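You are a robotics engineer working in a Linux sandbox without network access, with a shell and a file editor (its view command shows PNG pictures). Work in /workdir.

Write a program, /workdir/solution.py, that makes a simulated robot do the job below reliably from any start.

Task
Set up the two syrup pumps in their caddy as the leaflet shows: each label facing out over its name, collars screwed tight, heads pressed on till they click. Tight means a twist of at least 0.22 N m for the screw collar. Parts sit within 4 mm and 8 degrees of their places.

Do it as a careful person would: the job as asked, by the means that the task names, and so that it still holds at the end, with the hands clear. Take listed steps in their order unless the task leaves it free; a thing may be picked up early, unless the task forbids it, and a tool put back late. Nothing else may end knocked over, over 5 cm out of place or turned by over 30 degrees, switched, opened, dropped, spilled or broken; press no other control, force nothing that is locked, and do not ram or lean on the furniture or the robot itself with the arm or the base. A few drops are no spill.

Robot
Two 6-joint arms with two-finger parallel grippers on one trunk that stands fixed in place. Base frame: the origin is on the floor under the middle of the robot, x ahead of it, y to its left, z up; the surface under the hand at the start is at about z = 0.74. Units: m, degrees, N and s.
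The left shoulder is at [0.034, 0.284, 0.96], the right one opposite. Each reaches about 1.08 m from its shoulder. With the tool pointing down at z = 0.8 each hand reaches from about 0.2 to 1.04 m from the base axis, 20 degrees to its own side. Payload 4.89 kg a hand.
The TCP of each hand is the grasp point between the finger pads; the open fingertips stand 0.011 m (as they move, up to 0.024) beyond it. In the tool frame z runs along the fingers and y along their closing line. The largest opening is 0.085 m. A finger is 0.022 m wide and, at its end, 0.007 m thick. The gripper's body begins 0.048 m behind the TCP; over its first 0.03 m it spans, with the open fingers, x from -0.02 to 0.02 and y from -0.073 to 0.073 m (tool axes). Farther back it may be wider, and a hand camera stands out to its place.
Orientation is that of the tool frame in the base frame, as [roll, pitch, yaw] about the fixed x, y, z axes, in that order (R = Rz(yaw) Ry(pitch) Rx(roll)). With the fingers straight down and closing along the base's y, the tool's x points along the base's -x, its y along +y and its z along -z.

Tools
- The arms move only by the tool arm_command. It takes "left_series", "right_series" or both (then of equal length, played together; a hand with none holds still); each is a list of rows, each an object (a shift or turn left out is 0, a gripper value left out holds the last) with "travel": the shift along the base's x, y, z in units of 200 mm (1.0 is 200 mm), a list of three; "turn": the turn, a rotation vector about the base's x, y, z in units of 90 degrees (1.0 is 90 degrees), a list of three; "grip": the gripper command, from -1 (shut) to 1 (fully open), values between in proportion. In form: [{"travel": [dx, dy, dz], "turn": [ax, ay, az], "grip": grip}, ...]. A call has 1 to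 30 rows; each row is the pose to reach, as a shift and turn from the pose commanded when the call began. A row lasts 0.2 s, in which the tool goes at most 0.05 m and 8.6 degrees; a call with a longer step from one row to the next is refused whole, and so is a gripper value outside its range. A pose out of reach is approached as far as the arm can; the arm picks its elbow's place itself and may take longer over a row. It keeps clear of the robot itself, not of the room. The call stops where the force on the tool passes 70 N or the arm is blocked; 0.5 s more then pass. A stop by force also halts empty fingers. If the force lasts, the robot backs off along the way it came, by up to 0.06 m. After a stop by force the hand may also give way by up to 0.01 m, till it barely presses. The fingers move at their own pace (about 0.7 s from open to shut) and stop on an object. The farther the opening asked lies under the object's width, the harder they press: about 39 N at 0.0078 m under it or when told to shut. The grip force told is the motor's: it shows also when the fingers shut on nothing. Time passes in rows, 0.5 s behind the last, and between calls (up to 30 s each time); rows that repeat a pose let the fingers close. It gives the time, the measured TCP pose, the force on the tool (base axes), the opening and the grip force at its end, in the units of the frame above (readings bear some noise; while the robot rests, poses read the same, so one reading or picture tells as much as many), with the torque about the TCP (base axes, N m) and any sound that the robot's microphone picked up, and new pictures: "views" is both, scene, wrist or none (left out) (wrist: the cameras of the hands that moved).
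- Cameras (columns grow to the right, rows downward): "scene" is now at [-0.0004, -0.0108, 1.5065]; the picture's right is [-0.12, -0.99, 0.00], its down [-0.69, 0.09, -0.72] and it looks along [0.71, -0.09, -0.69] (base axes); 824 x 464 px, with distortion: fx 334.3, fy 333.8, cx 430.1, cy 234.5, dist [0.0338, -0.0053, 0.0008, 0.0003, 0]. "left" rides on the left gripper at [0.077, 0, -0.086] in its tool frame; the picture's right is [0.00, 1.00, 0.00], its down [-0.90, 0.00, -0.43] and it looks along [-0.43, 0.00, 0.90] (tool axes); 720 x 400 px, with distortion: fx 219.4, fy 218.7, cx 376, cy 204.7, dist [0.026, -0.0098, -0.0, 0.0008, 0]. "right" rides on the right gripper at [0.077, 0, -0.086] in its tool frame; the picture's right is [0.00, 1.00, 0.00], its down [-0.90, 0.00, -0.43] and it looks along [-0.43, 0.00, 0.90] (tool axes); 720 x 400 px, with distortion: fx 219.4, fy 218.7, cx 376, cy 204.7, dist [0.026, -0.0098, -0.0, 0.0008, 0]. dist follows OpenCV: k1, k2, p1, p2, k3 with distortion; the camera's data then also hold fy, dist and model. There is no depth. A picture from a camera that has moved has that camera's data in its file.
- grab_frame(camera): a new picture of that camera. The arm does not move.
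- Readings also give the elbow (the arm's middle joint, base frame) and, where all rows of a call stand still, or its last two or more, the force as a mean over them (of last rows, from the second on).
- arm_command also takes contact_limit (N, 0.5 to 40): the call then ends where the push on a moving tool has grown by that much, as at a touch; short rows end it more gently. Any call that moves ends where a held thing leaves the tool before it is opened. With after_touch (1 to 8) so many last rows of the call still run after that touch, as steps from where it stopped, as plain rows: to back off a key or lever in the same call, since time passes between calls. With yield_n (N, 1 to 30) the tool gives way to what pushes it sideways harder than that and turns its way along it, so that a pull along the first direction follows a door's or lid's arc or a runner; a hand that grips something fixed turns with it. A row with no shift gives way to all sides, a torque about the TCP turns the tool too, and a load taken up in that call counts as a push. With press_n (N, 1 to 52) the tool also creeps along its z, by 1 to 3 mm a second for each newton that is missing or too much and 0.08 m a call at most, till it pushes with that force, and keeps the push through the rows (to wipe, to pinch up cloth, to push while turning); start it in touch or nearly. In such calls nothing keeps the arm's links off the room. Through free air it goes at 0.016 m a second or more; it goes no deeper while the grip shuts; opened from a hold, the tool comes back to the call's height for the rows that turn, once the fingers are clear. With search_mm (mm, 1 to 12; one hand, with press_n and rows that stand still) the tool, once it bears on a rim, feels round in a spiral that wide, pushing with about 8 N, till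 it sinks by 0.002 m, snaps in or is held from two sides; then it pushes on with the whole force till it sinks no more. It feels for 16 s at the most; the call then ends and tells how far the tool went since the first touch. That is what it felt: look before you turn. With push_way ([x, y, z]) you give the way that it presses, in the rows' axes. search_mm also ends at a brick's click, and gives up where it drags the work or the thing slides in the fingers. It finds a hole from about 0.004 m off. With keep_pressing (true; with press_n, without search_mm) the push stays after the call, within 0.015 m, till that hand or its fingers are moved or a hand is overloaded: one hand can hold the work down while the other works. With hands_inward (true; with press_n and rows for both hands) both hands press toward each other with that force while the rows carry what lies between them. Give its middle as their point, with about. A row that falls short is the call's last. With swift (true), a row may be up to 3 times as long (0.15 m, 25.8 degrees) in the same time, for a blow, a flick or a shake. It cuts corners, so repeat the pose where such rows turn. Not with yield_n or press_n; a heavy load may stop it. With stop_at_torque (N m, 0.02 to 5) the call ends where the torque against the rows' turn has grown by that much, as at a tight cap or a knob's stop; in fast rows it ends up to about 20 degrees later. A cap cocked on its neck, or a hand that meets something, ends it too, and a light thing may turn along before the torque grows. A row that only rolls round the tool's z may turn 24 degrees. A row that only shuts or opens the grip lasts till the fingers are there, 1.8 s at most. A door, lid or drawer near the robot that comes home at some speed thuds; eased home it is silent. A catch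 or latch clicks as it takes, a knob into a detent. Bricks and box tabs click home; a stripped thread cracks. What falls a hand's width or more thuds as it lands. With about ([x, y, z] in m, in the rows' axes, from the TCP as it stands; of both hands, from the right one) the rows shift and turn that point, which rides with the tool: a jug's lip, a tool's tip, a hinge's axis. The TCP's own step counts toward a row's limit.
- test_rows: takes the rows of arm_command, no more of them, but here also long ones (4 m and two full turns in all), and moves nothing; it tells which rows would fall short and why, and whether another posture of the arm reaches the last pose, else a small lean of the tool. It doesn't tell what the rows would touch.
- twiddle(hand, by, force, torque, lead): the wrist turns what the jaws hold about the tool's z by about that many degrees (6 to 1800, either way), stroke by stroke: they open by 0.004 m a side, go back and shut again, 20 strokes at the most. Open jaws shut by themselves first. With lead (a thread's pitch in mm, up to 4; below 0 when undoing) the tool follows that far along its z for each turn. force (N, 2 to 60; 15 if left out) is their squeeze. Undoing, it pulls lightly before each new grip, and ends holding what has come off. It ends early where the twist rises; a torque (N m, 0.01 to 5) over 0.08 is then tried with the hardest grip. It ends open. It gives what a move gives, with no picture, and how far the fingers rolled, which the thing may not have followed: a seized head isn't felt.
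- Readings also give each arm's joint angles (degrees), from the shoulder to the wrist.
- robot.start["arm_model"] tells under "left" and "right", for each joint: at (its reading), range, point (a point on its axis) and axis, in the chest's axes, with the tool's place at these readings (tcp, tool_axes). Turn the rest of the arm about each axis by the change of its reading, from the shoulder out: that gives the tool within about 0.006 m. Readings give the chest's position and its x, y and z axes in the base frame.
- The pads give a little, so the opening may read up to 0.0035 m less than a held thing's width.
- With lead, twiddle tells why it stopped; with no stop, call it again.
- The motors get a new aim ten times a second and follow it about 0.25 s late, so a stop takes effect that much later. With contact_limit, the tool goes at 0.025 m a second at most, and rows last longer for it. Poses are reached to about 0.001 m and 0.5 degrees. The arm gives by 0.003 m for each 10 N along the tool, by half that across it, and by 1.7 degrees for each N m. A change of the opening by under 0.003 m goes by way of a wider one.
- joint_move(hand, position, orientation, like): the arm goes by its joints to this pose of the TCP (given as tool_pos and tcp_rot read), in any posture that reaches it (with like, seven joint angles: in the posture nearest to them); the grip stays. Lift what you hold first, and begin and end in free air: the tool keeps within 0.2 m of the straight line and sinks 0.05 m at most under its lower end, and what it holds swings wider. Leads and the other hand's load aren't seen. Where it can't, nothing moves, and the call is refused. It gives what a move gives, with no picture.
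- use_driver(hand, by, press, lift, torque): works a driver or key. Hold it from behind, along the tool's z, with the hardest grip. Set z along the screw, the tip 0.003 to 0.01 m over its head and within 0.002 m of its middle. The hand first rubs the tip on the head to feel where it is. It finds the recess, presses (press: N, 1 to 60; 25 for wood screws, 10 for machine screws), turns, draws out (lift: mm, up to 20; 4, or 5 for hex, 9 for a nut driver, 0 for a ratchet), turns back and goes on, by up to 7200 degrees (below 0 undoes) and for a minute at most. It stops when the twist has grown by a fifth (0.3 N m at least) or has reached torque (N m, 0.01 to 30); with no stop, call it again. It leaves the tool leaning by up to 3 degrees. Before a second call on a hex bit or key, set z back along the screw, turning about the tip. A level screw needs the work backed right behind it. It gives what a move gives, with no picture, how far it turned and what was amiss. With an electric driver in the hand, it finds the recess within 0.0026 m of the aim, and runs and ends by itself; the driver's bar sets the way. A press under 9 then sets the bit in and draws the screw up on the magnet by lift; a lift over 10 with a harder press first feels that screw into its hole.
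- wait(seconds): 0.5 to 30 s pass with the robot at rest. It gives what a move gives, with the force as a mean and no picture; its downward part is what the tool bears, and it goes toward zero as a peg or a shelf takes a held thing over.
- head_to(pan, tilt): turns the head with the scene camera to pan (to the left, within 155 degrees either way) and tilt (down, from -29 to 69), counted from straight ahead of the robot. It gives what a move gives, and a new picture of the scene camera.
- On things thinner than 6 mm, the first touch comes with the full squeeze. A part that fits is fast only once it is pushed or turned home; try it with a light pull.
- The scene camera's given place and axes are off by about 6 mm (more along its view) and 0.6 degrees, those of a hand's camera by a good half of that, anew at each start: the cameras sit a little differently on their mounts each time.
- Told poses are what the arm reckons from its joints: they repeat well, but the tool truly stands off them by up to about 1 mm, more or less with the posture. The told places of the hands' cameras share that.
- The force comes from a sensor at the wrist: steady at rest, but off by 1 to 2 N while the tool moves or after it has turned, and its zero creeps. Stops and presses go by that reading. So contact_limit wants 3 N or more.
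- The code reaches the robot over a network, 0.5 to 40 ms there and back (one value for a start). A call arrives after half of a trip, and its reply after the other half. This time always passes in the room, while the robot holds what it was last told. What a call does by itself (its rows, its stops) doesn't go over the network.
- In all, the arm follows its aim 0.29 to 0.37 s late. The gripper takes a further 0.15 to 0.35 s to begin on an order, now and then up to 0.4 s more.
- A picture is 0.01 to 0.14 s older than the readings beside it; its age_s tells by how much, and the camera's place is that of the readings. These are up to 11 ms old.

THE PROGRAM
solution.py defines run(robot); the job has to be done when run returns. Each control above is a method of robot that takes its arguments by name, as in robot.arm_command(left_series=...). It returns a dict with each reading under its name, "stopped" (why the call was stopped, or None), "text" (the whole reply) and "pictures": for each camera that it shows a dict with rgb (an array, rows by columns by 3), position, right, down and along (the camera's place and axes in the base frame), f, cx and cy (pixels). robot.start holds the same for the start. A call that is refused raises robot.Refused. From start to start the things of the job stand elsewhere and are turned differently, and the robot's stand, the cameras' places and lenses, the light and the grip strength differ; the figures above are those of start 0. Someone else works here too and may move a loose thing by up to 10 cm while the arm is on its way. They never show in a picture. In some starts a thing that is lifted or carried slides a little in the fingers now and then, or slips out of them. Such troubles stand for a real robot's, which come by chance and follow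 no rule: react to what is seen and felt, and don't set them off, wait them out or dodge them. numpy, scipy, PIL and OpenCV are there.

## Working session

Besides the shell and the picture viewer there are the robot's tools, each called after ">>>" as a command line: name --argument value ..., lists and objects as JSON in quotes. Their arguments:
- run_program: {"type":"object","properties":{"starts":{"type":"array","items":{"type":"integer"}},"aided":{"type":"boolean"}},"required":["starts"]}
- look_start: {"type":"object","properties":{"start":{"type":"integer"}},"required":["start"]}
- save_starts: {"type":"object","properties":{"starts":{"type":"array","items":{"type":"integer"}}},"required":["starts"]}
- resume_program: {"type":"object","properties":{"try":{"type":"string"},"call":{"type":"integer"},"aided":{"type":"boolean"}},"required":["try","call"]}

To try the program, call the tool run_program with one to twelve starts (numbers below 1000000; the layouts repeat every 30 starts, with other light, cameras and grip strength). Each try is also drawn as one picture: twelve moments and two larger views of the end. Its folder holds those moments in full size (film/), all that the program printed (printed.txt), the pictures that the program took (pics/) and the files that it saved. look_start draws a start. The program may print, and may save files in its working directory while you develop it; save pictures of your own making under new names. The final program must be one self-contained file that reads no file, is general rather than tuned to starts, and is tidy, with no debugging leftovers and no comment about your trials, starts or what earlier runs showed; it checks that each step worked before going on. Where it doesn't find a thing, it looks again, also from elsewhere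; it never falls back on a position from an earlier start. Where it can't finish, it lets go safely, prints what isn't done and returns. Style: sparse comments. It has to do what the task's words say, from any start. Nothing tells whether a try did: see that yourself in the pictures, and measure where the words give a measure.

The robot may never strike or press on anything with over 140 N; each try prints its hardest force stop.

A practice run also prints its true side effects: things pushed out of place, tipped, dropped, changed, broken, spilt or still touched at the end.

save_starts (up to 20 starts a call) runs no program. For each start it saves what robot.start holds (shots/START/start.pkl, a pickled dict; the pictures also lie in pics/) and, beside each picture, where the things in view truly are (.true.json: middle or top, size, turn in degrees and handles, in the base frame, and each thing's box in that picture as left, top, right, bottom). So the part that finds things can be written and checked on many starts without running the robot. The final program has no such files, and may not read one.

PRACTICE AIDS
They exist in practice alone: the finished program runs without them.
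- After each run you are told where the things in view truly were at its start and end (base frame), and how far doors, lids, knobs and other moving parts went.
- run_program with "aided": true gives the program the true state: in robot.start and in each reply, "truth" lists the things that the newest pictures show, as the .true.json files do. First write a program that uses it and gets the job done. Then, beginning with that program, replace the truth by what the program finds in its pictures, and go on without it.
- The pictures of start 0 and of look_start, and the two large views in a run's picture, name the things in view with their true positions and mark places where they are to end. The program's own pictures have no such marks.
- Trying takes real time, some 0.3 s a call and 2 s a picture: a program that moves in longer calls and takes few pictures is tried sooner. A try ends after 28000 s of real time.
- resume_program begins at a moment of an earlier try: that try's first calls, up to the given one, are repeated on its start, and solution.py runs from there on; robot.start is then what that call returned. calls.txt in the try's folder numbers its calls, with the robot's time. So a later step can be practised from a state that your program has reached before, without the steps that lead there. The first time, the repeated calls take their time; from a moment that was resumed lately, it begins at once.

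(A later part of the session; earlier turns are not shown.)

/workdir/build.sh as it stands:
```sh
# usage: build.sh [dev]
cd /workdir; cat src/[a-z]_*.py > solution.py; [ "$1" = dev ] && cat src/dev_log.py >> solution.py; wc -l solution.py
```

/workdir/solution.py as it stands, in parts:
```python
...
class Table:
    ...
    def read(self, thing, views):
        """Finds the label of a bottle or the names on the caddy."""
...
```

```bash
cd /workdir; cat tt.sh; bash tt.sh 024_start182 30 75 | cut -c1-220; cat runs/024_start182/printed.txt | head -20
```

```text
# usage: tt.sh run from to [grep -v pattern]
awk -v a=$2 -v b=$3 '$1>=a && $1<=b' /workdir/runs/$1/trace.txt | grep -v "${4:-zzzz}" | sed 's/  */ /g; s/check_hold/hold/; s/fit refit/re/; s/moved //; s/fit //; s/\[ /[/g; s/ \]/]/g; s/: the force on the tool change.*/ TOUCH/' | cut -c1-170
30 . survey/look l 56.9 [800. 340.3 1009.9] F [-0.1 0. 0.5] T [0.0, 0.0, 0.0] g 85.2 0.0 
30 search leaflet [(0.99, [1078.0, -46.0, 872.0], 0)]
30 search stand [(0.93, [741.0, 193.0, 803.0], 0)]
30 search caddy [(0.97, [836.0, -22.0, 762.0], 0), (0.6, [799.0, 26.0, 762.0], 0)]
30 search lime [(1.07, [849.0, -230.0, 806.0], 0)]
30 search mango [(1.25, [840.0, -374.0, 806.0], 0)]
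30 search catcher [(1.05, [623.0, -38.0, 748.0], 0)]
30 search plunger [(0.82, [710.0, 190.0, 792.0], 0), (0.78, [649.0, 185.0, 792.0], 0)]
30 search collar [(1.05, [681.0, -180.0, 756.0], 0), (1.04, [647.0, -316.0, 756.0], 0)]
30 search head [(0.88, [572.0, -302.0, 752.0], 0), (0.8, [943.0, -296.0, 752.0], 0), (0.56, [548.0, -301.0, 752.0], 0)]
30 search barrel [(0.81, [610.0, 97.0, 760.0], 91), (0.78, [537.0, 127.0, 749.0], 85), (0.49, [988.0, 579.0, 752.0], 87)]
30 ADVANCE catcher caddy t=56.9
30 GRASP barrel@[610. 97. 760.] right 0.3 tilt 90 t=56.9
31 . park/travel l 89.9 [419.5 569.5 1099.] F [0.3 -0.2 0.5] T [0.04, 0.03, 0.0] g 85.2 0.0 
32 . grasp/travel r 95.2 [611.4 134.2 930.3] F [-0.8 -0.6 0.4] T [0.01, -0.07, 0.04] g 32.8 0.1 
33 . look/look r 96.9 [611.4 134.1 930.2] F [-0.7 -0.2 0.2] T [-0.05, -0.05, 0.01] g 32.8 0.0 
33 re barrel q 0.69 seen 55 [0.4 -0.6 0.] [-0. 0. 0.] err [0.4 0.6 -0.6] yaw -0 tilt 90.6/90
34 . grasp/travel r 98.4 [611.7 133.3 821.2] F [-0.6 -0.4 0.5] T [-0.02, -0.04, 0.03] g 32.8 0.1 
35 . look/look r 99.2 [611.8 133.5 821.1] F [-0.6 -0.5 0.4] T [-0.01, -0.04, 0.03] g 32.8 0.1 
35 re barrel q 0.64 seen 71 [-0.4 -2.2 0.] [0. -0. -0.] err [-0.1 -1.5 -0.6] yaw -0 tilt 90.6/90
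36 . grasp/move r 100.5 [611.6 131.6 816.3] F [-0.8 -0.5 0.5] T [-0.01, -0.04, 0.04] g 32.8 0.0 
37 . grasp/feel r 103.3 [612. 131.9 776.5] F [0. 0. -0.2] T [0.01, -0.02, 0.0] g 32.8 0.0 
38 . take/grip r 104.7 [612. 131.9 776.5] F [-0.1 -0.1 -0.1] T [-0.01, -0.04, 0.02] g 20.0 36.7 
39 . pick/move r 106.1 [611.8 131.8 820.9] F [0. 0.2 -0.8] T [-0.04, -0.04, -0.03] g 20.0 37.0 
39 PUT_DOWN t=106.1
40 . carry_over/travel r 109.1 [744.6 89.6 810.4] F [1.1 0.8 -1.3] T [-0.03, 0.1, -0.01] g 20.0 36.9 
41 . look/look r 109.9 [744.4 89.8 810.3] F [1.2 0.6 -1.2] T [-0.02, 0.1, -0.02] g 20.0 36.7 
41 hold barrel q 0.69 seen 58 [0.1 0.2 4.7] [0. 2. -0.3] err [-1.8 0.1 3.5] yaw -1 tilt 86.5/84
42 . put_down/move r 111.2 [745.1 90.5 785.2] F [1.4 0.7 -0.8] T [-0.02, 0.13, -0.02] g 20.0 36.5 
43 . put_down/feel r 113.7 [744.6 90.4 772.6] F [-0.1 -0.3 -0.2] T [0.04, -0.02, 0.0] g 20.0 36.6 d) TOUCH
44 . let_go/grip r 115.1 [744.5 90.4 772.8] F [-0.3 -0.3 -0.1] T [0.06, -0.03, 0.0] g 32.0 0.0 
45 . put_down r 116.5 [742.7 90.6 817.4] F [0. -0.2 0.] T [0.03, 0.01, -0.01] g 32.0 0.1 
46 . look/look r 117.4 [742.5 90.4 817.8] F [-0.2 -0.4 0.3] T [0.06, -0.03, -0.01] g 32.0 0.0 
46 re barrel q 0.78 seen 76 [1.6 0.1 0.] [-0. -0. 0.4] err [0.3 0.1 0.2] yaw -0 tilt 84.7/85
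46 ADVANCE catcher caddy t=117.4
46 GRASP catcher@[623. -38. 748.] right 1.6 tilt 0 t=117.4
47 . grasp/travel r 121.0 [623.6 -37.8 930.] F [-0.6 -0.8 0.9] T [0.05, -0.02, -0.02] g 66.0 0.0 
48 . look/look r 121.9 [623.6 -37.6 930.] F [-0.5 -0.9 0.7] T [0.05, 0.0, -0.02] g 66.0 0.0 
48 re catcher q 0.72 seen 66 [0. -0.2 0.] [0. 0. -0.] err [0.5 0.2 0.5] yaw -180 tilt 0.0/0
49 . grasp/travel r 123.3 [623.9 -37.2 812.2] F [-0.4 -0.5 1.1] T [0.01, -0.01, 0.01] g 66.0 0.0 
50 . look/look r 124.1 [623.8 -37.3 812.5] F [-0.4 -0.5 0.9] T [0.02, -0.01, 0.0] g 66.0 0.1 
50 re catcher q 0.63 seen 96 [-0.3 0.3 0.] [0. 0. 0.] err [0.2 0.5 0.5] yaw -180 tilt 0.0/0
51 . grasp/move r 125.2 [622.9 -37.2 806.9] F [-0.6 -0.8 0.9] T [0.06, -0.02, 0.01] g 66.0 0.0 
52 . grasp/feel r 128.0 [623.1 -37.1 767.3] F [-0.1 -0.1 0.3] T [0.01, -0.02, -0.01] g 66.0 0.0 
53 . take/grip r 130.2 [623.2 -37.1 767.5] F [-0.2 0.1 -0.1] T [-0.01, -0.05, -0.02] g 54.0 36.6 
54 . pick/move r 131.7 [622.9 -37.6 812.] F [0.1 -0.1 -0.3] T [0.0, 0.01, -0.03] g 54.0 36.7 
54 ADVANCE catcher caddy t=131.7
54 INSERT catcher caddy t=131.7
55 . carry_over/travel r 135.7 [855.7 -45.7 832.4] F [0.1 0.3 -1.] T [0.0, -0.02, 0.0] g 54.0 36.2 
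56 . look/look r 136.5 [855.6 -45.7 832.8] F [0. 0.3 -0.9] T [0.0, -0.02, 0.0] g 54.0 36.9 
56 hold catcher q 0.66 seen 86 [-0. -0.1 0.] [-0. 0. -0.1] err [0.3 -0.1 0.8] yaw 180 tilt 0.0/0
56 re caddy q 0.24 seen 342 [3.8 7.5 0.] [0. 0. 0.4] err [61.9 23. 0.5] yaw 2 tilt 0.0/0
56 TROUBLE the caddy does not show where it should be
56 ADVANCE catcher caddy t=136.5
56 FIND caddy@[836. -22. 762.] t=136.5
57 . look_from/travel r 142.0 [737.6 -60.6 972.1] F [1.7 0.8 -1.9] T [0.14, 0.0, 0.01] g 54.0 36.6 
58 . look_from/travel r 142.8 [732.1 -61.5 972.6] F [1.8 0.8 -2.2] T [0.15, -0.02, 0.0] g 54.0 36.4 
59 . look_from/look r 143.6 [732.3 -61.6 971.9] F [1.6 1. -2.] T [0.11, -0.04, -0.03] g 54.0 36.8 
60 . look_from/travel r 145.5 [797.5 21.9 994.2] F [0.5 1.1 -2.] T [0.01, -0.03, 0.02] g 54.0 36.2 
61 . look_from/look r 146.3 [797.6 22. 994.1] F [0.8 0.9 -2.4] T [0.03, 0.0, 0.0] g 54.0 36.0 
62 . look_from/travel r 148.9 [930.3 -78.5 981.3] F [1. 1.3 -2.1] T [0.01, -0.03, -0.05] g 54.0 37.0 
63 . look_from/look r 149.7 [930.1 -78.3 981.1] F [1. 0.9 -2.2] T [0.07, -0.03, -0.03] g 54.0 36.6 
64 . look_from/travel r 155.0 [837.5 -140.2 994.] F [-0.1 -0.3 -0.9] T [0.06, -0.06, 0.0] g 54.0 36.5 
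65 . look_from/travel r 157.2 [843.2 -48.3 1000.7] F [-0.1 -0.2 -0.6] T [-0.02, -0.04, -0.02] g 54.0 36.3 
66 . look_from/look r 158.0 [843. -48.4 1000.6] F [0. -0.3 -0.7] T [0.01, -0.03, -0.02] g 54.0 36.7 
66 search caddy [(0.87, [778.0, -36.0, 762.0], 0)]
66 truly [([778.0, -37.0, 762.0], 0, 36.0)] yaw 36 axis [0. 0. 1.]
66 INSERT catcher caddy t=158.0
67 . carry_over/travel r 168.0 [796.7 -60.4 832.3] F [-0.2 -0.3 -0.7] T [0.1, -0.06, -0.01] g 54.0 36.3 
68 . look/look r 168.8 [796.9 -60.6 832.2] F [-0.1 0. -0.9] T [0.05, -0.04, 0.0] g 54.0 36.6 
68 hold catcher q 0.60 seen 86 [-0. -0.1 0.] [0. 0. -0.1] err [0.5 0.1 0.2] yaw 180 tilt 0.1/0
68 re caddy q 0.59 seen 344 [0.1 0.7 0.] [0. 0. 0.1] err [0.1 1.6 0.5] yaw -0 tilt 0.0/0
69 . lower/move r 170.0 [796.4 -60.2 815.7] F [0.2 0.2 -0.7] T [0.03, 0.0, 0.01] g 54.0 36.3 
70 . lower/feel r 175.1 [796.9 -60. 775.9] F [-0.1 -0.1 0.3] T [-0.03, -0.01, -0.01] g 54.0 35.9 d) TOUCH
71 . settle/grip r 176.6 [796.9 -59.9 775.9] F [0.1 0. -0.3] T [-0.02, 0.01, -0.01] g 66.0 0.0 
72 . settle/move r 177.8 [796.7 -60.1 811.5] F [-0.1 -0.1 -0.5] T [0.0, -0.03, -0.03] g 66.0 0.1 
73 . settle/look r 178.6 [796.5 -60.1 811.1] F [0. 0. -0.4] T [0.01, -0.01, -0.03] g 66.0 0.0 
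73 re catcher q 0.46 seen 87 [-1.1 2.2 0.] [0. 0. 0.2] err [-0.9 1.7 0.5] yaw -180 tilt 0.0/0
73 ADVANCE lime caddy t=178.6
73 GRASP lime@[849. -230. 806.] right 0.0 tilt 0 t=178.6
74 . grasp/travel r 187.7 [848.9 -229.9 961.] F [0. -0.3 -0.9] T [0.06, -0.02, -0.01] g 42.8 0.1 
75 . look/look r 188.5 [849. -229.7 961.] F [0.4 -0.1 -0.7] T [0.04, 0.03, -0.01] g 42.8 0.0 
75 re lime q 0.45 seen 35 [0.2 -0.7 0.] [0. 0. -0.] err [-0.6 -0.4 0.] yaw -0 tilt 0.0/0
the caddy does not show where it should be
```

```bash
cd /workdir; bash build.sh; grep -n "truth\|open(\|pickle\|dev_log\|\.save\|imwrite" solution.py; grep -n "print(" solution.py; python -m pyflakes solution.py 2>/dev/null; python -c "import ast;ast.parse(open('solution.py').read())"; sed -n 1,40p solution.py; cp solution.py old/final_a.py
```

```text
1944 solution.py
1917:                print(trouble)
1941:        print(trouble)
1944:        print(f"not done: {kind} on {support}")
"""Sets up two syrup pumps in their caddy, in the order of the leaflet."""
import collections
import contextlib
import copy
import functools
import itertools

import cv2
import numpy as np
from scipy import fft, ndimage
from scipy.spatial.transform import Rotation

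TABLE = 0.74
X, Y, Z = np.eye(3)
ON_THE_SPOT = np.zeros(3)
HANDS = ("right", "left")
SIDE = {"right": -1.0, "left": 1.0}


class Trouble(Exception):
    """A step did not work."""


class NoWay(Trouble):
    """The arm has no way to do a move, and has not begun it."""


# ---------------------------------------------------------------- geometry

def norm(v):
    return np.linalg.norm(v, axis=-1)


def unit(v):
    return v / np.maximum(norm(v), 1e-12)[..., None]


def wrap(degrees):
    return (degrees + 180.0) % 360.0 - 180.0
```

>>> run_program --starts '[211,213,215,217,219,221,223,226,227,229,231,233]'

```text
start 211: the program ran to its end; ended at 824 s after 371 calls; force stops 0; side effects: none; picture: runs/025_start211/film.png
truly, at the start (base frame, m): syrup caddy middle [0.806, 0.049, 0.762], turned 13.0 degrees; drip catcher middle [0.84, -0.112, 0.748], turned -177.0 degrees; lime syrup bottle middle [0.864, -0.196, 0.806], turned 173.0 degrees; pump barrel middle [0.614, 0.238, 0.753], turned -94.0 degrees; pump plunger middle [0.726, 0.212, 0.792], turned -83.0 degrees; mango syrup bottle middle [0.592, -0.162, 0.806], turned -149.0 degrees; pump barrel middle [0.583, -0.023, 0.75], turned 79.0 degrees; pump plunger middle [0.664, 0.205, 0.792], turned -83.0 degrees; screw collar middle [0.651, -0.003, 0.756], turned 103.0 degrees; pump head middle [0.641, -0.269, 0.752], turned 18.0 degrees; screw collar middle [0.754, -0.242, 0.756], turned 22.0 degrees; pump head middle [0.876, -0.31, 0.752], turned -137.0 degrees; coffee press middle [0.605, -0.475, 0.757], turned -90.0 degrees; blue brewing cup middle [0.72, -0.475, 0.77], turned -90.0 degrees; red tape gun middle [0.724, 0.419, 0.769], turned 10.0 degrees; coffee glass middle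 [0.84, -0.475, 0.783], turned -90.0 degrees
truly, at the end (base frame, m): syrup caddy middle [0.806, 0.049, 0.762], turned 13.0 degrees; drip catcher middle [0.813, 0.02, 0.756], turned -167.0 degrees; lime syrup bottle middle [0.75, 0.068, 0.814], turned 7.0 degrees; pump barrel middle [0.75, 0.068, 0.829], turned -162.0 degrees; pump plunger middle [0.751, 0.068, 0.886], turned -95.0 degrees; mango syrup bottle middle [0.848, 0.09, 0.814], turned 7.0 degrees; pump barrel middle [0.848, 0.09, 0.829], turned 59.0 degrees; pump plunger middle [0.849, 0.09, 0.886], turned -80.0 degrees; screw collar middle [0.75, 0.068, 0.883], turned 85.0 degrees; pump head middle [0.755, 0.045, 0.932], turned 11.0 degrees; screw collar middle [0.848, 0.09, 0.883], turned 1.0 degrees; pump head middle [0.853, 0.067, 0.932], turned 10.0 degrees; red filter lid middle [0.61, -0.57, 0.753], turned -90.0 degrees; brown carton back bottom flap middle [0.606, 0.65, 0.751], turned to 0.0 degrees (shut 90.0, open 0.0); brown carton right bottom flap middle [0.61, 0.62, 0.744], turned to -0.0 degrees (shut 90.0, open 0.0); coffee press middle [0.605, -0.475, 0.757], turned -90.0 degrees
truly, parts that move: brown carton back bottom flap turns from 90 (shut) to 0 (open) degrees: 0 at the start, 0 to 0 on the way, 0 at the end; brown carton right bottom flap turns from 90 (shut) to 0 (open) degrees: -0 at the start, -0 to -0 on the way, -0 at the end; brown carton back top flap turns from 90 (shut) to 0 (open) degrees: 0 at the start, 0 to 0 on the way, 0 at the end; brown carton right top flap turns from 90 (shut) to 0 (open) degrees: -0 at the start, -0 to -0 on the way, -0 at the end; brown carton right wall turns from 90 (shut) to 0 (open) degrees: 2 at the start, 2 to 2 on the way, 2 at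 the end

start 213: the program ran to its end; ended at 771 s after 349 calls; force stops 0; side effects: none; picture: runs/025_start213/film.png
truly, at the start (base frame, m): syrup caddy middle [0.859, 0.039, 0.762], turned 151.0 degrees; drip catcher middle [0.652, 0.123, 0.748], turned -41.0 degrees; lime syrup bottle middle [0.813, -0.128, 0.806], turned -100.0 degrees; pump barrel middle [0.925, 0.299, 0.753], turned 136.0 degrees; pump plunger middle [0.847, 0.257, 0.792], turned -98.0 degrees; mango syrup bottle middle [0.697, -0.221, 0.806], turned -62.0 degrees; pump barrel middle [0.852, 0.299, 0.753], turned 139.0 degrees; pump plunger middle [0.785, 0.265, 0.792], turned -98.0 degrees; screw collar middle [0.588, -0.248, 0.756], turned -72.0 degrees; pump head middle [0.744, -0.315, 0.752], turned 86.0 degrees; screw collar middle [0.903, -0.246, 0.756], turned 100.0 degrees; pump head middle [0.826, -0.284, 0.752], turned 7.0 degrees; red tape gun middle [0.774, 0.469, 0.769], turned 10.0 degrees; drying stand middle [0.878, 0.253, 0.803], turned -98.0 degrees; brown carton right bottom flap middle [0.66, 0.67, 0.744], turned to -0.0 degrees (shut 90.0, open 0.0); brown carton right wall middle [0.75, 0.67, 0.744], turned to 2.0 degrees (shut 90.0, open 0.0)
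truly, at the end (base frame, m): syrup caddy middle [0.846, 0.045, 0.762], turned 128.0 degrees; drip catcher middle [0.87, 0.063, 0.756], turned -52.0 degrees; lime syrup bottle middle [0.852, -0.014, 0.814], turned 122.0 degrees; pump barrel middle [0.852, -0.014, 0.829], turned 120.0 degrees; pump plunger middle [0.852, -0.014, 0.886], turned -97.0 degrees; mango syrup bottle middle [0.791, 0.065, 0.814], turned 123.0 degrees; pump barrel middle [0.791, 0.066, 0.829], turned 104.0 degrees; pump plunger middle [0.791, 0.066, 0.886], turned -95.0 degrees; screw collar middle [0.791, 0.065, 0.883], turned -121.0 degrees; pump head middle [0.871, 0.0, 0.932], turned 125.0 degrees; screw collar middle [0.852, -0.014, 0.883], turned 90.0 degrees; pump head middle [0.809, 0.079, 0.933], turned 126.0 degrees; red filter lid middle [0.66, -0.52, 0.753], turned -90.0 degrees; gold filter saucer middle [0.675, -0.629, 0.751], turned -82.0 degrees; brown carton right bottom flap middle [0.66, 0.67, 0.744], turned to -0.0 degrees (shut 90.0, open 0.0); brown carton back bottom flap middle [0.656, 0.7, 0.751], turned to 0.0 degrees (shut 90.0, open 0.0)
truly, parts that move: brown carton right bottom flap turns from 90 (shut) to 0 (open) degrees: -0 at the start, -0 to -0 on the way, -0 at the end; brown carton right wall turns from 90 (shut) to 0 (open) degrees: 2 at the start, 2 to 2 on the way, 2 at the end; brown carton back bottom flap turns from 90 (shut) to 0 (open) degrees: 0 at the start, 0 to 0 on the way, 0 at the end; brown carton right top flap turns from 90 (shut) to 0 (open) degrees: -0 at the start, -0 to -0 on the way, -0 at the end; brown carton back top flap turns from 90 (shut) to 0 (open) degrees: 0 at the start, 0 to 0 on the way, 0 at the end
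the right hand has no clear way

start 215: the program ran to its end; ended at 778 s after 353 calls; force stops 0; side effects: none; picture: runs/025_start215/film.png
truly, at the start (base frame, m): syrup caddy middle [0.793, -0.057, 0.762], turned -19.0 degrees; drip catcher middle [0.592, -0.118, 0.748], turned -93.0 degrees; lime syrup bottle middle [0.786, -0.258, 0.806], turned -81.0 degrees; pump barrel middle [0.842, 0.172, 0.753], turned -61.0 degrees; pump plunger middle [0.773, 0.125, 0.792], turned -102.0 degrees; mango syrup bottle middle [0.768, -0.385, 0.806], turned -177.0 degrees; pump barrel middle [0.661, 0.166, 0.75], turned 174.0 degrees; pump plunger middle [0.712, 0.138, 0.792], turned -102.0 degrees; screw collar middle [0.897, -0.364, 0.756], turned -126.0 degrees; pump head middle [0.585, -0.254, 0.752], turned 54.0 degrees; screw collar middle [0.669, -0.241, 0.756], turned -9.0 degrees; pump head middle [0.616, -0.381, 0.752], turned 33.0 degrees; red tape gun middle [0.724, 0.369, 0.769], turned 10.0 degrees; drying stand middle [0.803, 0.119, 0.803], turned -102.0 degrees; brown carton right wall middle [0.7, 0.57, 0.744], turned to 2.0 degrees (shut 90.0, open 0.0); brown carton right bottom flap middle [0.61, 0.57, 0.744], turned to -0.0 degrees (shut 90.0, open 0.0)
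truly, at the end (base frame, m): syrup caddy middle [0.793, -0.057, 0.762], turned -19.0 degrees; drip catcher middle [0.783, -0.086, 0.756], turned -20.0 degrees; lime syrup bottle middle [0.756, -0.011, 0.814], turned -25.0 degrees; pump barrel middle [0.851, -0.044, 0.829], turned 36.0 degrees; pump plunger middle [0.851, -0.044, 0.886], turned -112.0 degrees; mango syrup bottle middle [0.85, -0.045, 0.814], turned -25.0 degrees; pump barrel middle [0.756, -0.011, 0.829], turned 1.0 degrees; pump plunger middle [0.756, -0.011, 0.886], turned -104.0 degrees; screw collar middle [0.85, -0.045, 0.883], turned -147.0 degrees; pump head middle [0.842, -0.065, 0.932], turned -22.0 degrees; screw collar middle [0.756, -0.011, 0.883], turned -27.0 degrees; pump head middle [0.748, -0.033, 0.932], turned -22.0 degrees; brown carton back bottom flap middle [0.606, 0.6, 0.751], turned to 0.0 degrees (shut 90.0, open 0.0); coffee press middle [0.605, -0.525, 0.757], turned -90.0 degrees; red filter lid middle [0.61, -0.62, 0.753], turned -90.0 degrees; brown carton right bottom flap middle [0.61, 0.57, 0.744], turned to -0.0 degrees (shut 90.0, open 0.0)
truly, parts that move: brown carton right wall turns from 90 (shut) to 0 (open) degrees: 2 at the start, 2 to 2 on the way, 2 at the end; brown carton right bottom flap turns from 90 (shut) to 0 (open) degrees: -0 at the start, -0 to -0 on the way, -0 at the end; brown carton back bottom flap turns from 90 (shut) to 0 (open) degrees: 0 at the start, 0 to 0 on the way, 0 at the end; brown carton front bottom flap turns from 90 (shut) to 0 (open) degrees: 0 at the start, 0 to 0 on the way, 0 at the end; brown carton back top flap turns from 90 (shut) to 0 (open) degrees: 0 at the start, 0 to 0 on the way, 0 at the end; brown carton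 right top flap turns from 90 (shut) to 0 (open) degrees: -0 at the start, -0 to -0 on the way, -0 at the end

start 217: the program ran to its end; ended at 1242 s after 502 calls; force stops 0; side effects: none; picture: runs/025_start217/film.png
truly, at the start (base frame, m): syrup caddy middle [0.762, 0.059, 0.762], turned 109.0 degrees; drip catcher middle [0.6, -0.029, 0.748], turned -78.0 degrees; lime syrup bottle middle [0.873, -0.144, 0.806], turned -170.0 degrees; pump barrel middle [0.61, 0.137, 0.75], turned -18.0 degrees; pump plunger middle [0.779, 0.222, 0.792], turned -90.0 degrees; mango syrup bottle middle [0.787, -0.166, 0.806], turned -165.0 degrees; pump barrel middle [0.823, 0.296, 0.75], turned -113.0 degrees; pump plunger middle [0.717, 0.222, 0.792], turned -90.0 degrees; screw collar middle [0.926, 0.124, 0.756], turned -59.0 degrees; pump head middle [0.692, -0.201, 0.752], turned 62.0 degrees; screw collar middle [0.912, -0.239, 0.756], turned -86.0 degrees; pump head middle [0.589, -0.176, 0.752], turned 23.0 degrees; red tape gun middle [0.724, 0.469, 0.769], turned 10.0 degrees; drying stand middle [0.811, 0.222, 0.803], turned -90.0 degrees; brown carton right wall middle [0.7, 0.67, 0.744], turned to 2.0 degrees (shut 90.0, open 0.0); brown carton right bottom flap middle [0.61, 0.67, 0.744], turned to -0.0 degrees (shut 90.0, open 0.0)
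truly, at the end (base frame, m): syrup caddy middle [0.762, 0.059, 0.762], turned 109.0 degrees; drip catcher middle [0.79, 0.069, 0.756], turned -72.0 degrees; lime syrup bottle middle [0.748, 0.002, 0.814], turned 103.0 degrees; pump barrel middle [0.749, 0.002, 0.829], turned 10.0 degrees; pump plunger middle [0.717, 0.097, 0.886], turned -96.0 degrees; mango syrup bottle middle [0.716, 0.097, 0.814], turned 103.0 degrees; pump barrel middle [0.717, 0.096, 0.829], turned 145.0 degrees; pump plunger middle [0.749, 0.002, 0.886], turned -103.0 degrees; screw collar middle [0.716, 0.097, 0.883], turned -73.0 degrees; pump head middle [0.739, 0.103, 0.933], turned 107.0 degrees; screw collar middle [0.748, 0.002, 0.883], turned -97.0 degrees; pump head middle [0.771, 0.009, 0.932], turned 106.0 degrees; red filter lid middle [0.61, -0.52, 0.753], turned -90.0 degrees; gold filter saucer middle [0.625, -0.629, 0.751], turned -82.0 degrees; brown carton right bottom flap middle [0.61, 0.67, 0.744], turned to -0.0 degrees (shut 90.0, open 0.0); brown carton back bottom flap middle [0.606, 0.7, 0.751], turned to 0.0 degrees (shut 90.0, open 0.0)
truly, parts that move: brown carton right wall turns from 90 (shut) to 0 (open) degrees: 2 at the start, 2 to 2 on the way, 2 at the end; brown carton right bottom flap turns from 90 (shut) to 0 (open) degrees: -0 at the start, -0 to -0 on the way, -0 at the end; brown carton back bottom flap turns from 90 (shut) to 0 (open) degrees: 0 at the start, 0 to 0 on the way, 0 at the end; brown carton right top flap turns from 90 (shut) to 0 (open) degrees: -0 at the start, -0 to -0 on the way, -0 at the end
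the lime slipped out of the fingers
stopped in row 2 (right hand): the held thing left the tool; the commanded pose is now the measured one
the mango slipped out of the fingers
stopped in row 2 (right hand): the held thing left the tool; the commanded pose is now the measured one
the head slipped out of the fingers
the head is not where it was
the head is not where it was

start 219: the program ran to its end; ended at 814 s after 367 calls; force stops 0; side effects: none; picture: runs/025_start219/film.png
truly, at the start (base frame, m): syrup caddy middle [0.839, -0.03, 0.762], turned -90.0 degrees; drip catcher middle [0.669, 0.049, 0.748], turned -26.0 degrees; lime syrup bottle middle [0.927, -0.195, 0.806], turned 174.0 degrees; pump barrel middle [0.823, 0.259, 0.753], turned 155.0 degrees; pump plunger middle [0.764, 0.19, 0.792], turned -90.0 degrees; mango syrup bottle middle [0.801, -0.208, 0.806], turned 136.0 degrees; pump barrel middle [0.98, 0.114, 0.75], turned 45.0 degrees; pump plunger middle [0.702, 0.19, 0.792], turned -90.0 degrees; screw collar middle [0.949, 0.048, 0.756], turned 14.0 degrees; pump head middle [0.617, -0.39, 0.752], turned 16.0 degrees; screw collar middle [0.691, -0.094, 0.756], turned 130.0 degrees; pump head middle [0.692, -0.175, 0.752], turned 86.0 degrees; drying stand middle [0.795, 0.19, 0.803], turned -90.0 degrees; coffee press middle [0.655, -0.475, 0.757], turned -90.0 degrees; blue brewing cup middle [0.77, -0.475, 0.77], turned -90.0 degrees; red tape gun middle [0.774, 0.419, 0.769], turned 10.0 degrees
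truly, at the end (base frame, m): syrup caddy middle [0.839, -0.03, 0.762], turned -90.0 degrees; drip catcher middle [0.809, -0.03, 0.756], turned -90.0 degrees; lime syrup bottle middle [0.87, 0.02, 0.814], turned -95.0 degrees; pump barrel middle [0.87, 0.019, 0.829], turned 96.0 degrees; pump plunger middle [0.87, 0.02, 0.886], turned -98.0 degrees; mango syrup bottle middle [0.87, -0.08, 0.814], turned -95.0 degrees; pump barrel middle [0.87, -0.08, 0.829], turned -18.0 degrees; pump plunger middle [0.87, -0.079, 0.886], turned -101.0 degrees; screw collar middle [0.87, -0.08, 0.883], turned 26.0 degrees; pump head middle [0.846, 0.021, 0.932], turned -92.0 degrees; screw collar middle [0.87, 0.02, 0.883], turned 113.0 degrees; pump head middle [0.847, -0.078, 0.932], turned -93.0 degrees; red filter lid middle [0.66, -0.57, 0.753], turned -90.0 degrees; brown carton back bottom flap middle [0.656, 0.65, 0.751], turned to 0.0 degrees (shut 90.0, open 0.0); brown carton right bottom flap middle [0.66, 0.62, 0.744], turned to -0.0 degrees (shut 90.0, open 0.0); coffee press middle [0.655, -0.475, 0.757], turned -90.0 degrees
truly, parts that move: brown carton back bottom flap turns from 90 (shut) to 0 (open) degrees: 0 at the start, 0 to 0 on the way, 0 at the end; brown carton right bottom flap turns from 90 (shut) to 0 (open) degrees: -0 at the start, -0 to -0 on the way, -0 at the end; brown carton back top flap turns from 90 (shut) to 0 (open) degrees: 0 at the start, 0 to 0 on the way, 0 at the end; brown carton right wall turns from 90 (shut) to 0 (open) degrees: 2 at the start, 2 to 2 on the way, 2 at the end; brown carton right top flap turns from 90 (shut) to 0 (open) degrees: -0 at the start, -0 to -0 on the way, -0 at the end

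start 221: the program ran to its end; ended at 738 s after 335 calls; force stops 0; side effects: none; picture: runs/025_start221/film.png
truly, at the start (base frame, m): syrup caddy middle [0.775, -0.046, 0.762], turned 175.0 degrees; drip catcher middle [0.575, -0.094, 0.748], turned -116.0 degrees; lime syrup bottle middle [0.821, -0.338, 0.806], turned 37.0 degrees; pump barrel middle [0.839, 0.088, 0.753], turned 25.0 degrees; pump plunger middle [0.721, 0.163, 0.792], turned -90.0 degrees; mango syrup bottle middle [0.903, -0.233, 0.806], turned -152.0 degrees; pump barrel middle [0.543, 0.154, 0.75], turned 14.0 degrees; pump plunger middle [0.659, 0.164, 0.792], turned -90.0 degrees; screw collar middle [0.671, 0.078, 0.756], turned -160.0 degrees; pump head middle [0.609, -0.383, 0.752], turned 100.0 degrees; screw collar middle [0.907, -0.315, 0.756], turned -42.0 degrees; pump head middle [0.684, -0.196, 0.752], turned -6.0 degrees; drying stand middle [0.752, 0.163, 0.803], turned -90.0 degrees; red tape gun middle [0.724, 0.369, 0.769], turned 10.0 degrees; coffee press middle [0.605, -0.525, 0.757], turned -90.0 degrees; blue brewing cup middle [0.72, -0.525, 0.77], turned -90.0 degrees
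truly, at the end (base frame, m): syrup caddy middle [0.775, -0.046, 0.762], turned 175.0 degrees; drip catcher middle [0.778, -0.016, 0.756], turned 175.0 degrees; lime syrup bottle middle [0.822, -0.081, 0.814], turned 170.0 degrees; pump barrel middle [0.723, -0.073, 0.829], turned -11.0 degrees; pump plunger middle [0.723, -0.073, 0.886], turned -96.0 degrees; mango syrup bottle middle [0.723, -0.073, 0.814], turned 170.0 degrees; pump barrel middle [0.823, -0.081, 0.829], turned 64.0 degrees; pump plunger middle [0.823, -0.081, 0.886], turned -90.0 degrees; screw collar middle [0.723, -0.073, 0.883], turned 178.0 degrees; pump head middle [0.826, -0.058, 0.933], turned 173.0 degrees; screw collar middle [0.822, -0.081, 0.883], turned -114.0 degrees; pump head middle [0.726, -0.05, 0.933], turned 173.0 degrees; brown carton back bottom flap middle [0.606, 0.6, 0.751], turned to 0.0 degrees (shut 90.0, open 0.0); coffee press middle [0.605, -0.525, 0.757], turned -90.0 degrees; brown carton right bottom flap middle [0.61, 0.57, 0.744], turned to -0.0 degrees (shut 90.0, open 0.0); red filter lid middle [0.61, -0.62, 0.753], turned -90.0 degrees
truly, parts that move: brown carton back bottom flap turns from 90 (shut) to 0 (open) degrees: 0 at the start, 0 to 0 on the way, 0 at the end; brown carton right bottom flap turns from 90 (shut) to 0 (open) degrees: -0 at the start, -0 to -0 on the way, -0 at the end; brown carton front bottom flap turns from 90 (shut) to 0 (open) degrees: 0 at the start, 0 to 0 on the way, 0 at the end; brown carton back top flap turns from 90 (shut) to 0 (open) degrees: 0 at the start, 0 to 0 on the way, 0 at the end; brown carton right wall turns from 90 (shut) to 0 (open) degrees: 2 at the start, 2 to 2 on the way, 2 at the end; brown carton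 right top flap turns from 90 (shut) to 0 (open) degrees: -0 at the start, -0 to -0 on the way, -0 at the end

start 223: the program ran to its end; ended at 898 s after 404 calls; force stops 0; side effects: none; picture: runs/025_start223/film.png
truly, at the start (base frame, m): syrup caddy middle [0.868, 0.027, 0.762], turned 106.0 degrees; drip catcher middle [0.643, -0.011, 0.748], turned -74.0 degrees; lime syrup bottle middle [0.921, -0.255, 0.806], turned -167.0 degrees; pump barrel middle [0.872, -0.169, 0.75], turned 111.0 degrees; pump plunger middle [0.852, 0.215, 0.792], turned -101.0 degrees; mango syrup bottle middle [0.794, -0.382, 0.806], turned -46.0 degrees; pump barrel middle [0.727, -0.058, 0.75], turned -172.0 degrees; pump plunger middle [0.791, 0.227, 0.792], turned -101.0 degrees; screw collar middle [0.694, -0.315, 0.756], turned -33.0 degrees; pump head middle [0.594, -0.199, 0.752], turned 178.0 degrees; screw collar middle [0.808, -0.139, 0.756], turned -20.0 degrees; pump head middle [0.721, -0.23, 0.752], turned 118.0 degrees; coffee press middle [0.655, -0.475, 0.757], turned -90.0 degrees; drying stand middle [0.882, 0.21, 0.803], turned -101.0 degrees; red tape gun middle [0.774, 0.419, 0.769], turned 10.0 degrees; blue brewing cup middle [0.77, -0.475, 0.77], turned -90.0 degrees
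truly, at the end (base frame, m): syrup caddy middle [0.845, 0.045, 0.762], turned 105.0 degrees; drip catcher middle [0.874, 0.053, 0.756], turned -74.0 degrees; lime syrup bottle middle [0.829, -0.012, 0.814], turned 100.0 degrees; pump barrel middle [0.802, 0.085, 0.829], turned -159.0 degrees; pump plunger middle [0.802, 0.085, 0.886], turned -112.0 degrees; mango syrup bottle middle [0.802, 0.085, 0.814], turned 100.0 degrees; pump barrel middle [0.829, -0.012, 0.829], turned 135.0 degrees; pump plunger middle [0.83, -0.012, 0.886], turned -108.0 degrees; screw collar middle [0.802, 0.085, 0.883], turned -43.0 degrees; pump head middle [0.825, 0.09, 0.932], turned 103.0 degrees; screw collar middle [0.829, -0.012, 0.883], turned -25.0 degrees; pump head middle [0.852, -0.007, 0.932], turned 103.0 degrees; red filter lid middle [0.66, -0.57, 0.753], turned -90.0 degrees; brown carton back bottom flap middle [0.656, 0.65, 0.751], turned to 0.0 degrees (shut 90.0, open 0.0); brown carton right bottom flap middle [0.66, 0.62, 0.744], turned to -0.0 degrees (shut 90.0, open 0.0); coffee press middle [0.655, -0.475, 0.757], turned -90.0 degrees
truly, parts that move: brown carton back bottom flap turns from 90 (shut) to 0 (open) degrees: 0 at the start, 0 to 0 on the way, 0 at the end; brown carton right bottom flap turns from 90 (shut) to 0 (open) degrees: -0 at the start, -0 to -0 on the way, -0 at the end; brown carton back top flap turns from 90 (shut) to 0 (open) degrees: 0 at the start, 0 to 0 on the way, 0 at the end; brown carton right wall turns from 90 (shut) to 0 (open) degrees: 2 at the start, 2 to 2 on the way, 2 at the end; brown carton right top flap turns from 90 (shut) to 0 (open) degrees: -0 at the start, -0 to -0 on the way, -0 at the end
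the caddy is not where it was

start 226: the program ran to its end; ended at 780 s after 364 calls; force stops 0; side effects: none; picture: runs/025_start226/film.png
truly, at the start (base frame, m): syrup caddy middle [0.806, -0.028, 0.762], turned -173.0 degrees; drip catcher middle [0.619, 0.029, 0.748], turned 84.0 degrees; lime syrup bottle middle [0.927, -0.307, 0.806], turned 169.0 degrees; pump barrel middle [0.93, 0.168, 0.75], turned 161.0 degrees; pump plunger middle [0.687, 0.185, 0.792], turned -89.0 degrees; mango syrup bottle middle [0.89, -0.212, 0.806], turned -146.0 degrees; pump barrel middle [0.792, 0.278, 0.75], turned 11.0 degrees; pump plunger middle [0.625, 0.184, 0.792], turned -89.0 degrees; screw collar middle [0.561, -0.271, 0.756], turned 69.0 degrees; pump head middle [0.56, -0.175, 0.752], turned 177.0 degrees; screw collar middle [0.662, -0.147, 0.756], turned 30.0 degrees; pump head middle [0.77, -0.206, 0.752], turned -97.0 degrees; drying stand middle [0.718, 0.186, 0.803], turned -89.0 degrees; red tape gun middle [0.724, 0.419, 0.769], turned 10.0 degrees; coffee press middle [0.605, -0.475, 0.757], turned -90.0 degrees; blue brewing cup middle [0.72, -0.475, 0.77], turned -90.0 degrees
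truly, at the end (base frame, m): syrup caddy middle [0.806, -0.028, 0.762], turned -173.0 degrees; drip catcher middle [0.802, 0.001, 0.756], turned 7.0 degrees; lime syrup bottle middle [0.859, -0.053, 0.814], turned -178.0 degrees; pump barrel middle [0.859, -0.053, 0.829], turned 119.0 degrees; pump plunger middle [0.859, -0.052, 0.886], turned -91.0 degrees; mango syrup bottle middle [0.76, -0.065, 0.814], turned -178.0 degrees; pump barrel middle [0.761, -0.065, 0.829], turned 12.0 degrees; pump plunger middle [0.761, -0.065, 0.886], turned -90.0 degrees; screw collar middle [0.76, -0.065, 0.883], turned 57.0 degrees; pump head middle [0.857, -0.03, 0.932], turned -174.0 degrees; screw collar middle [0.859, -0.053, 0.883], turned -111.0 degrees; pump head middle [0.759, -0.042, 0.932], turned -176.0 degrees; red filter lid middle [0.61, -0.57, 0.753], turned -90.0 degrees; brown carton back bottom flap middle [0.606, 0.65, 0.751], turned to 0.0 degrees (shut 90.0, open 0.0); brown carton right bottom flap middle [0.61, 0.62, 0.744], turned to -0.0 degrees (shut 90.0, open 0.0); coffee press middle [0.605, -0.475, 0.757], turned -90.0 degrees
truly, parts that move: brown carton back bottom flap turns from 90 (shut) to 0 (open) degrees: 0 at the start, 0 to 0 on the way, 0 at the end; brown carton right bottom flap turns from 90 (shut) to 0 (open) degrees: -0 at the start, -0 to -0 on the way, -0 at the end; brown carton back top flap turns from 90 (shut) to 0 (open) degrees: 0 at the start, 0 to 0 on the way, 0 at the end; brown carton right wall turns from 90 (shut) to 0 (open) degrees: 2 at the start, 2 to 2 on the way, 2 at the end; brown carton right top flap turns from 90 (shut) to 0 (open) degrees: -0 at the start, -0 to -0 on the way, -0 at the end
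the barrel slipped out of the fingers
stopped in row 1 (left hand): the held thing left the tool; the commanded pose is now the measured one

start 227: the program ran to its end; ended at 823 s after 363 calls; force stops 0; side effects: none; picture: runs/025_start227/film.png
truly, at the start (base frame, m): syrup caddy middle [0.891, -0.091, 0.762], turned 82.0 degrees; drip catcher middle [0.698, -0.023, 0.748], turned -141.0 degrees; lime syrup bottle middle [0.792, -0.389, 0.806], turned -85.0 degrees; pump barrel middle [0.789, 0.241, 0.753], turned -132.0 degrees; pump plunger middle [0.735, 0.188, 0.792], turned -76.0 degrees; mango syrup bottle middle [0.868, -0.296, 0.806], turned 78.0 degrees; pump barrel middle [0.781, 0.089, 0.75], turned 93.0 degrees; pump plunger middle [0.675, 0.174, 0.792], turned -76.0 degrees; screw collar middle [0.755, -0.244, 0.756], turned -73.0 degrees; pump head middle [1.076, -0.202, 0.752], turned 8.0 degrees; screw collar middle [0.677, -0.145, 0.756], turned -150.0 degrees; pump head middle [0.657, -0.34, 0.752], turned -111.0 degrees; drying stand middle [0.765, 0.196, 0.803], turned -76.0 degrees; red tape gun middle [0.774, 0.419, 0.769], turned 10.0 degrees; coffee press middle [0.655, -0.475, 0.757], turned -90.0 degrees; blue brewing cup middle [0.77, -0.475, 0.77], turned -90.0 degrees
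truly, at the end (base frame, m): syrup caddy middle [0.863, -0.092, 0.762], turned 82.0 degrees; drip catcher middle [0.893, -0.096, 0.756], turned -98.0 degrees; lime syrup bottle middle [0.825, -0.137, 0.814], turned 77.0 degrees; pump barrel middle [0.825, -0.137, 0.829], turned 119.0 degrees; pump plunger middle [0.84, -0.038, 0.886], turned -78.0 degrees; mango syrup bottle middle [0.839, -0.038, 0.814], turned 77.0 degrees; pump barrel middle [0.839, -0.039, 0.829], turned 135.0 degrees; pump plunger middle [0.825, -0.137, 0.886], turned -78.0 degrees; screw collar middle [0.825, -0.138, 0.883], turned -94.0 degrees; pump head middle [0.863, -0.042, 0.932], turned 79.0 degrees; screw collar middle [0.839, -0.038, 0.883], turned -159.0 degrees; pump head middle [0.848, -0.141, 0.933], turned 80.0 degrees; red filter lid middle [0.66, -0.57, 0.753], turned -90.0 degrees; brown carton back bottom flap middle [0.656, 0.65, 0.751], turned to 0.0 degrees (shut 90.0, open 0.0); brown carton right bottom flap middle [0.66, 0.62, 0.744], turned to -0.0 degrees (shut 90.0, open 0.0); coffee press middle [0.655, -0.475, 0.757], turned -90.0 degrees
truly, parts that move: brown carton back bottom flap turns from 90 (shut) to 0 (open) degrees: 0 at the start, 0 to 0 on the way, 0 at the end; brown carton right bottom flap turns from 90 (shut) to 0 (open) degrees: -0 at the start, -0 to -0 on the way, -0 at the end; brown carton back top flap turns from 90 (shut) to 0 (open) degrees: 0 at the start, 0 to 0 on the way, 0 at the end; brown carton right wall turns from 90 (shut) to 0 (open) degrees: 2 at the start, 2 to 2 on the way, 2 at the end; brown carton right top flap turns from 90 (shut) to 0 (open) degrees: -0 at the start, -0 to -0 on the way, -0 at the end
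the catcher is not where it was

start 229: the program ran to its end; ended at 802 s after 359 calls; force stops 0; side effects: none; picture: runs/025_start229/film.png
truly, at the start (base frame, m): syrup caddy middle [0.863, -0.066, 0.762], turned 176.0 degrees; drip catcher middle [0.617, 0.002, 0.748], turned -92.0 degrees; lime syrup bottle middle [0.806, -0.251, 0.806], turned 75.0 degrees; pump barrel middle [0.683, -0.072, 0.758], turned 56.0 degrees; pump plunger middle [0.778, 0.228, 0.792], turned -102.0 degrees; mango syrup bottle middle [0.694, -0.298, 0.806], turned -166.0 degrees; pump barrel middle [0.823, 0.063, 0.75], turned -125.0 degrees; pump plunger middle [0.718, 0.241, 0.792], turned -102.0 degrees; screw collar middle [0.914, -0.19, 0.756], turned -70.0 degrees; pump head middle [0.549, 0.042, 0.752], turned 173.0 degrees; screw collar middle [0.677, -0.171, 0.756], turned -107.0 degrees; pump head middle [0.573, -0.202, 0.752], turned 111.0 degrees; blue brewing cup middle [0.72, -0.475, 0.77], turned -90.0 degrees; coffee glass middle [0.84, -0.475, 0.783], turned -90.0 degrees; coffee press middle [0.605, -0.475, 0.757], turned -90.0 degrees; coffee glass middle [0.835, -0.565, 0.783], turned -90.0 degrees
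truly, at the end (base frame, m): syrup caddy middle [0.863, -0.066, 0.762], turned 176.0 degrees; drip catcher middle [0.866, -0.035, 0.756], turned -5.0 degrees; lime syrup bottle middle [0.911, -0.101, 0.814], turned 171.0 degrees; pump barrel middle [0.812, -0.092, 0.829], turned 35.0 degrees; pump plunger middle [0.812, -0.092, 0.886], turned -128.0 degrees; mango syrup bottle middle [0.811, -0.093, 0.814], turned 170.0 degrees; pump barrel middle [0.911, -0.1, 0.829], turned 150.0 degrees; pump plunger middle [0.911, -0.1, 0.886], turned -112.0 degrees; screw collar middle [0.911, -0.101, 0.883], turned -90.0 degrees; pump head middle [0.914, -0.077, 0.932], turned 173.0 degrees; screw collar middle [0.811, -0.093, 0.883], turned -125.0 degrees; pump head middle [0.815, -0.069, 0.932], turned 173.0 degrees; red filter lid middle [0.61, -0.57, 0.753], turned -90.0 degrees; brown carton back bottom flap middle [0.606, 0.65, 0.751], turned to 0.0 degrees (shut 90.0, open 0.0); brown carton right bottom flap middle [0.61, 0.62, 0.744], turned to -0.0 degrees (shut 90.0, open 0.0); coffee press middle [0.605, -0.475, 0.757], turned -90.0 degrees
truly, parts that move: brown carton back bottom flap turns from 90 (shut) to 0 (open) degrees: 0 at the start, 0 to 0 on the way, 0 at the end; brown carton right bottom flap turns from 90 (shut) to 0 (open) degrees: -0 at the start, -0 to -0 on the way, -0 at the end; brown carton back top flap turns from 90 (shut) to 0 (open) degrees: 0 at the start, 0 to 0 on the way, 0 at the end; brown carton right top flap turns from 90 (shut) to 0 (open) degrees: -0 at the start, -0 to -0 on the way, -0 at the end; brown carton right wall turns from 90 (shut) to 0 (open) degrees: 2 at the start, 2 to 2 on the way, 2 at the end
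the barrel does not show where it should be
the head is not where it was

start 231: the program ran to its end; ended at 728 s after 331 calls; force stops 0; side effects: none; picture: runs/025_start231/film.png
truly, at the start (base frame, m): syrup caddy middle [0.776, -0.02, 0.762], turned 5.0 degrees; drip catcher middle [0.567, 0.045, 0.748], turned -17.0 degrees; lime syrup bottle middle [0.653, -0.213, 0.806], turned 20.0 degrees; pump barrel middle [0.806, -0.134, 0.753], turned 46.0 degrees; pump plunger middle [0.622, 0.19, 0.792], turned -96.0 degrees; mango syrup bottle middle [0.546, -0.109, 0.806], turned -36.0 degrees; pump barrel middle [0.808, 0.19, 0.75], turned 40.0 degrees; pump plunger middle [0.561, 0.197, 0.792], turned -96.0 degrees; screw collar middle [0.519, -0.363, 0.756], turned 178.0 degrees; pump head middle [0.524, -0.221, 0.752], turned 89.0 degrees; screw collar middle [0.757, -0.276, 0.756], turned -175.0 degrees; pump head middle [0.67, -0.357, 0.752], turned 163.0 degrees; drying stand middle [0.653, 0.187, 0.803], turned -96.0 degrees; coffee press middle [0.555, -0.525, 0.757], turned -90.0 degrees; blue brewing cup middle [0.67, -0.525, 0.77], turned -90.0 degrees; red tape gun middle [0.674, 0.369, 0.769], turned 10.0 degrees
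truly, at the end (base frame, m): syrup caddy middle [0.776, -0.02, 0.762], turned 5.0 degrees; drip catcher middle [0.78, -0.05, 0.756], turned 6.0 degrees; lime syrup bottle middle [0.723, 0.007, 0.814], turned 0.0 degrees; pump barrel middle [0.723, 0.007, 0.829], turned 86.0 degrees; pump plunger middle [0.823, 0.014, 0.886], turned -83.0 degrees; mango syrup bottle middle [0.823, 0.015, 0.814], turned 0.0 degrees; pump barrel middle [0.823, 0.015, 0.829], turned -17.0 degrees; pump plunger middle [0.723, 0.007, 0.886], turned -100.0 degrees; screw collar middle [0.823, 0.015, 0.883], turned 167.0 degrees; pump head middle [0.724, -0.016, 0.932], turned 3.0 degrees; screw collar middle [0.723, 0.007, 0.883], turned 170.0 degrees; pump head middle [0.824, -0.008, 0.932], turned 2.0 degrees; brown carton back bottom flap middle [0.556, 0.6, 0.751], turned to 0.0 degrees (shut 90.0, open 0.0); coffee press middle [0.555, -0.525, 0.757], turned -90.0 degrees; brown carton right bottom flap middle [0.56, 0.57, 0.744], turned to -0.0 degrees (shut 90.0, open 0.0); red filter lid middle [0.56, -0.62, 0.753], turned -90.0 degrees
truly, parts that move: brown carton back bottom flap turns from 90 (shut) to 0 (open) degrees: 0 at the start, 0 to 0 on the way, 0 at the end; brown carton right bottom flap turns from 90 (shut) to 0 (open) degrees: -0 at the start, -0 to -0 on the way, -0 at the end; brown carton front bottom flap turns from 90 (shut) to 0 (open) degrees: 0 at the start, 0 to 0 on the way, 0 at the end; brown carton right wall turns from 90 (shut) to 0 (open) degrees: 2 at the start, 2 to 2 on the way, 2 at the end; brown carton right top flap turns from 90 (shut) to 0 (open) degrees: -0 at the start, -0 to -0 on the way, -0 at the end; brown carton back top flap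 turns from 90 (shut) to 0 (open) degrees: 0 at the start, 0 to 0 on the way, 0 at the end

start 233: the program ran to its end; ended at 753 s after 346 calls; force stops 0; side effects: none; picture: runs/025_start233/film.png
truly, at the start (base frame, m): syrup caddy middle [0.767, -0.032, 0.762], turned -86.0 degrees; drip catcher middle [0.643, -0.08, 0.748], turned 95.0 degrees; lime syrup bottle middle [0.91, 0.003, 0.806], turned 102.0 degrees; pump barrel middle [0.871, 0.269, 0.75], turned 75.0 degrees; pump plunger middle [0.718, 0.177, 0.792], turned -84.0 degrees; mango syrup bottle middle [0.929, 0.165, 0.806], turned -95.0 degrees; pump barrel middle [0.564, 0.175, 0.75], turned -153.0 degrees; pump plunger middle [0.656, 0.171, 0.792], turned -84.0 degrees; screw collar middle [0.642, 0.084, 0.756], turned -147.0 degrees; pump head middle [0.669, -0.262, 0.752], turned 64.0 degrees; screw collar middle [0.759, -0.317, 0.756], turned -144.0 degrees; pump head middle [0.867, -0.281, 0.752], turned 126.0 degrees; red tape gun middle [0.724, 0.419, 0.769], turned 10.0 degrees; drying stand middle [0.748, 0.18, 0.803], turned -84.0 degrees; brown carton right wall middle [0.7, 0.62, 0.744], turned to 2.0 degrees (shut 90.0, open 0.0); coffee press middle [0.605, -0.475, 0.757], turned -90.0 degrees
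truly, at the end (base frame, m): syrup caddy middle [0.767, -0.032, 0.762], turned -86.0 degrees; drip catcher middle [0.737, -0.034, 0.756], turned 94.0 degrees; lime syrup bottle middle [0.795, 0.02, 0.814], turned -91.0 degrees; pump barrel middle [0.802, -0.08, 0.829], turned 70.0 degrees; pump plunger middle [0.802, -0.079, 0.886], turned -91.0 degrees; mango syrup bottle middle [0.802, -0.08, 0.814], turned -91.0 degrees; pump barrel middle [0.795, 0.019, 0.829], turned 132.0 degrees; pump plunger middle [0.795, 0.02, 0.886], turned -89.0 degrees; screw collar middle [0.795, 0.02, 0.883], turned -163.0 degrees; pump head middle [0.771, 0.019, 0.932], turned -88.0 degrees; screw collar middle [0.802, -0.08, 0.883], turned -161.0 degrees; pump head middle [0.779, -0.08, 0.932], turned -88.0 degrees; red filter lid middle [0.61, -0.57, 0.753], turned -90.0 degrees; brown carton back bottom flap middle [0.606, 0.65, 0.751], turned to 0.0 degrees (shut 90.0, open 0.0); brown carton right bottom flap middle [0.61, 0.62, 0.744], turned to -0.0 degrees (shut 90.0, open 0.0); coffee press middle [0.605, -0.475, 0.757], turned -90.0 degrees
truly, parts that move: brown carton right wall turns from 90 (shut) to 0 (open) degrees: 2 at the start, 2 to 2 on the way, 2 at the end; brown carton back bottom flap turns from 90 (shut) to 0 (open) degrees: 0 at the start, 0 to 0 on the way, 0 at the end; brown carton right bottom flap turns from 90 (shut) to 0 (open) degrees: -0 at the start, -0 to -0 on the way, -0 at the end; brown carton back top flap turns from 90 (shut) to 0 (open) degrees: 0 at the start, 0 to 0 on the way, 0 at the end; brown carton right top flap turns from 90 (shut) to 0 (open) degrees: -0 at the start, -0 to -0 on the way, -0 at the end
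```

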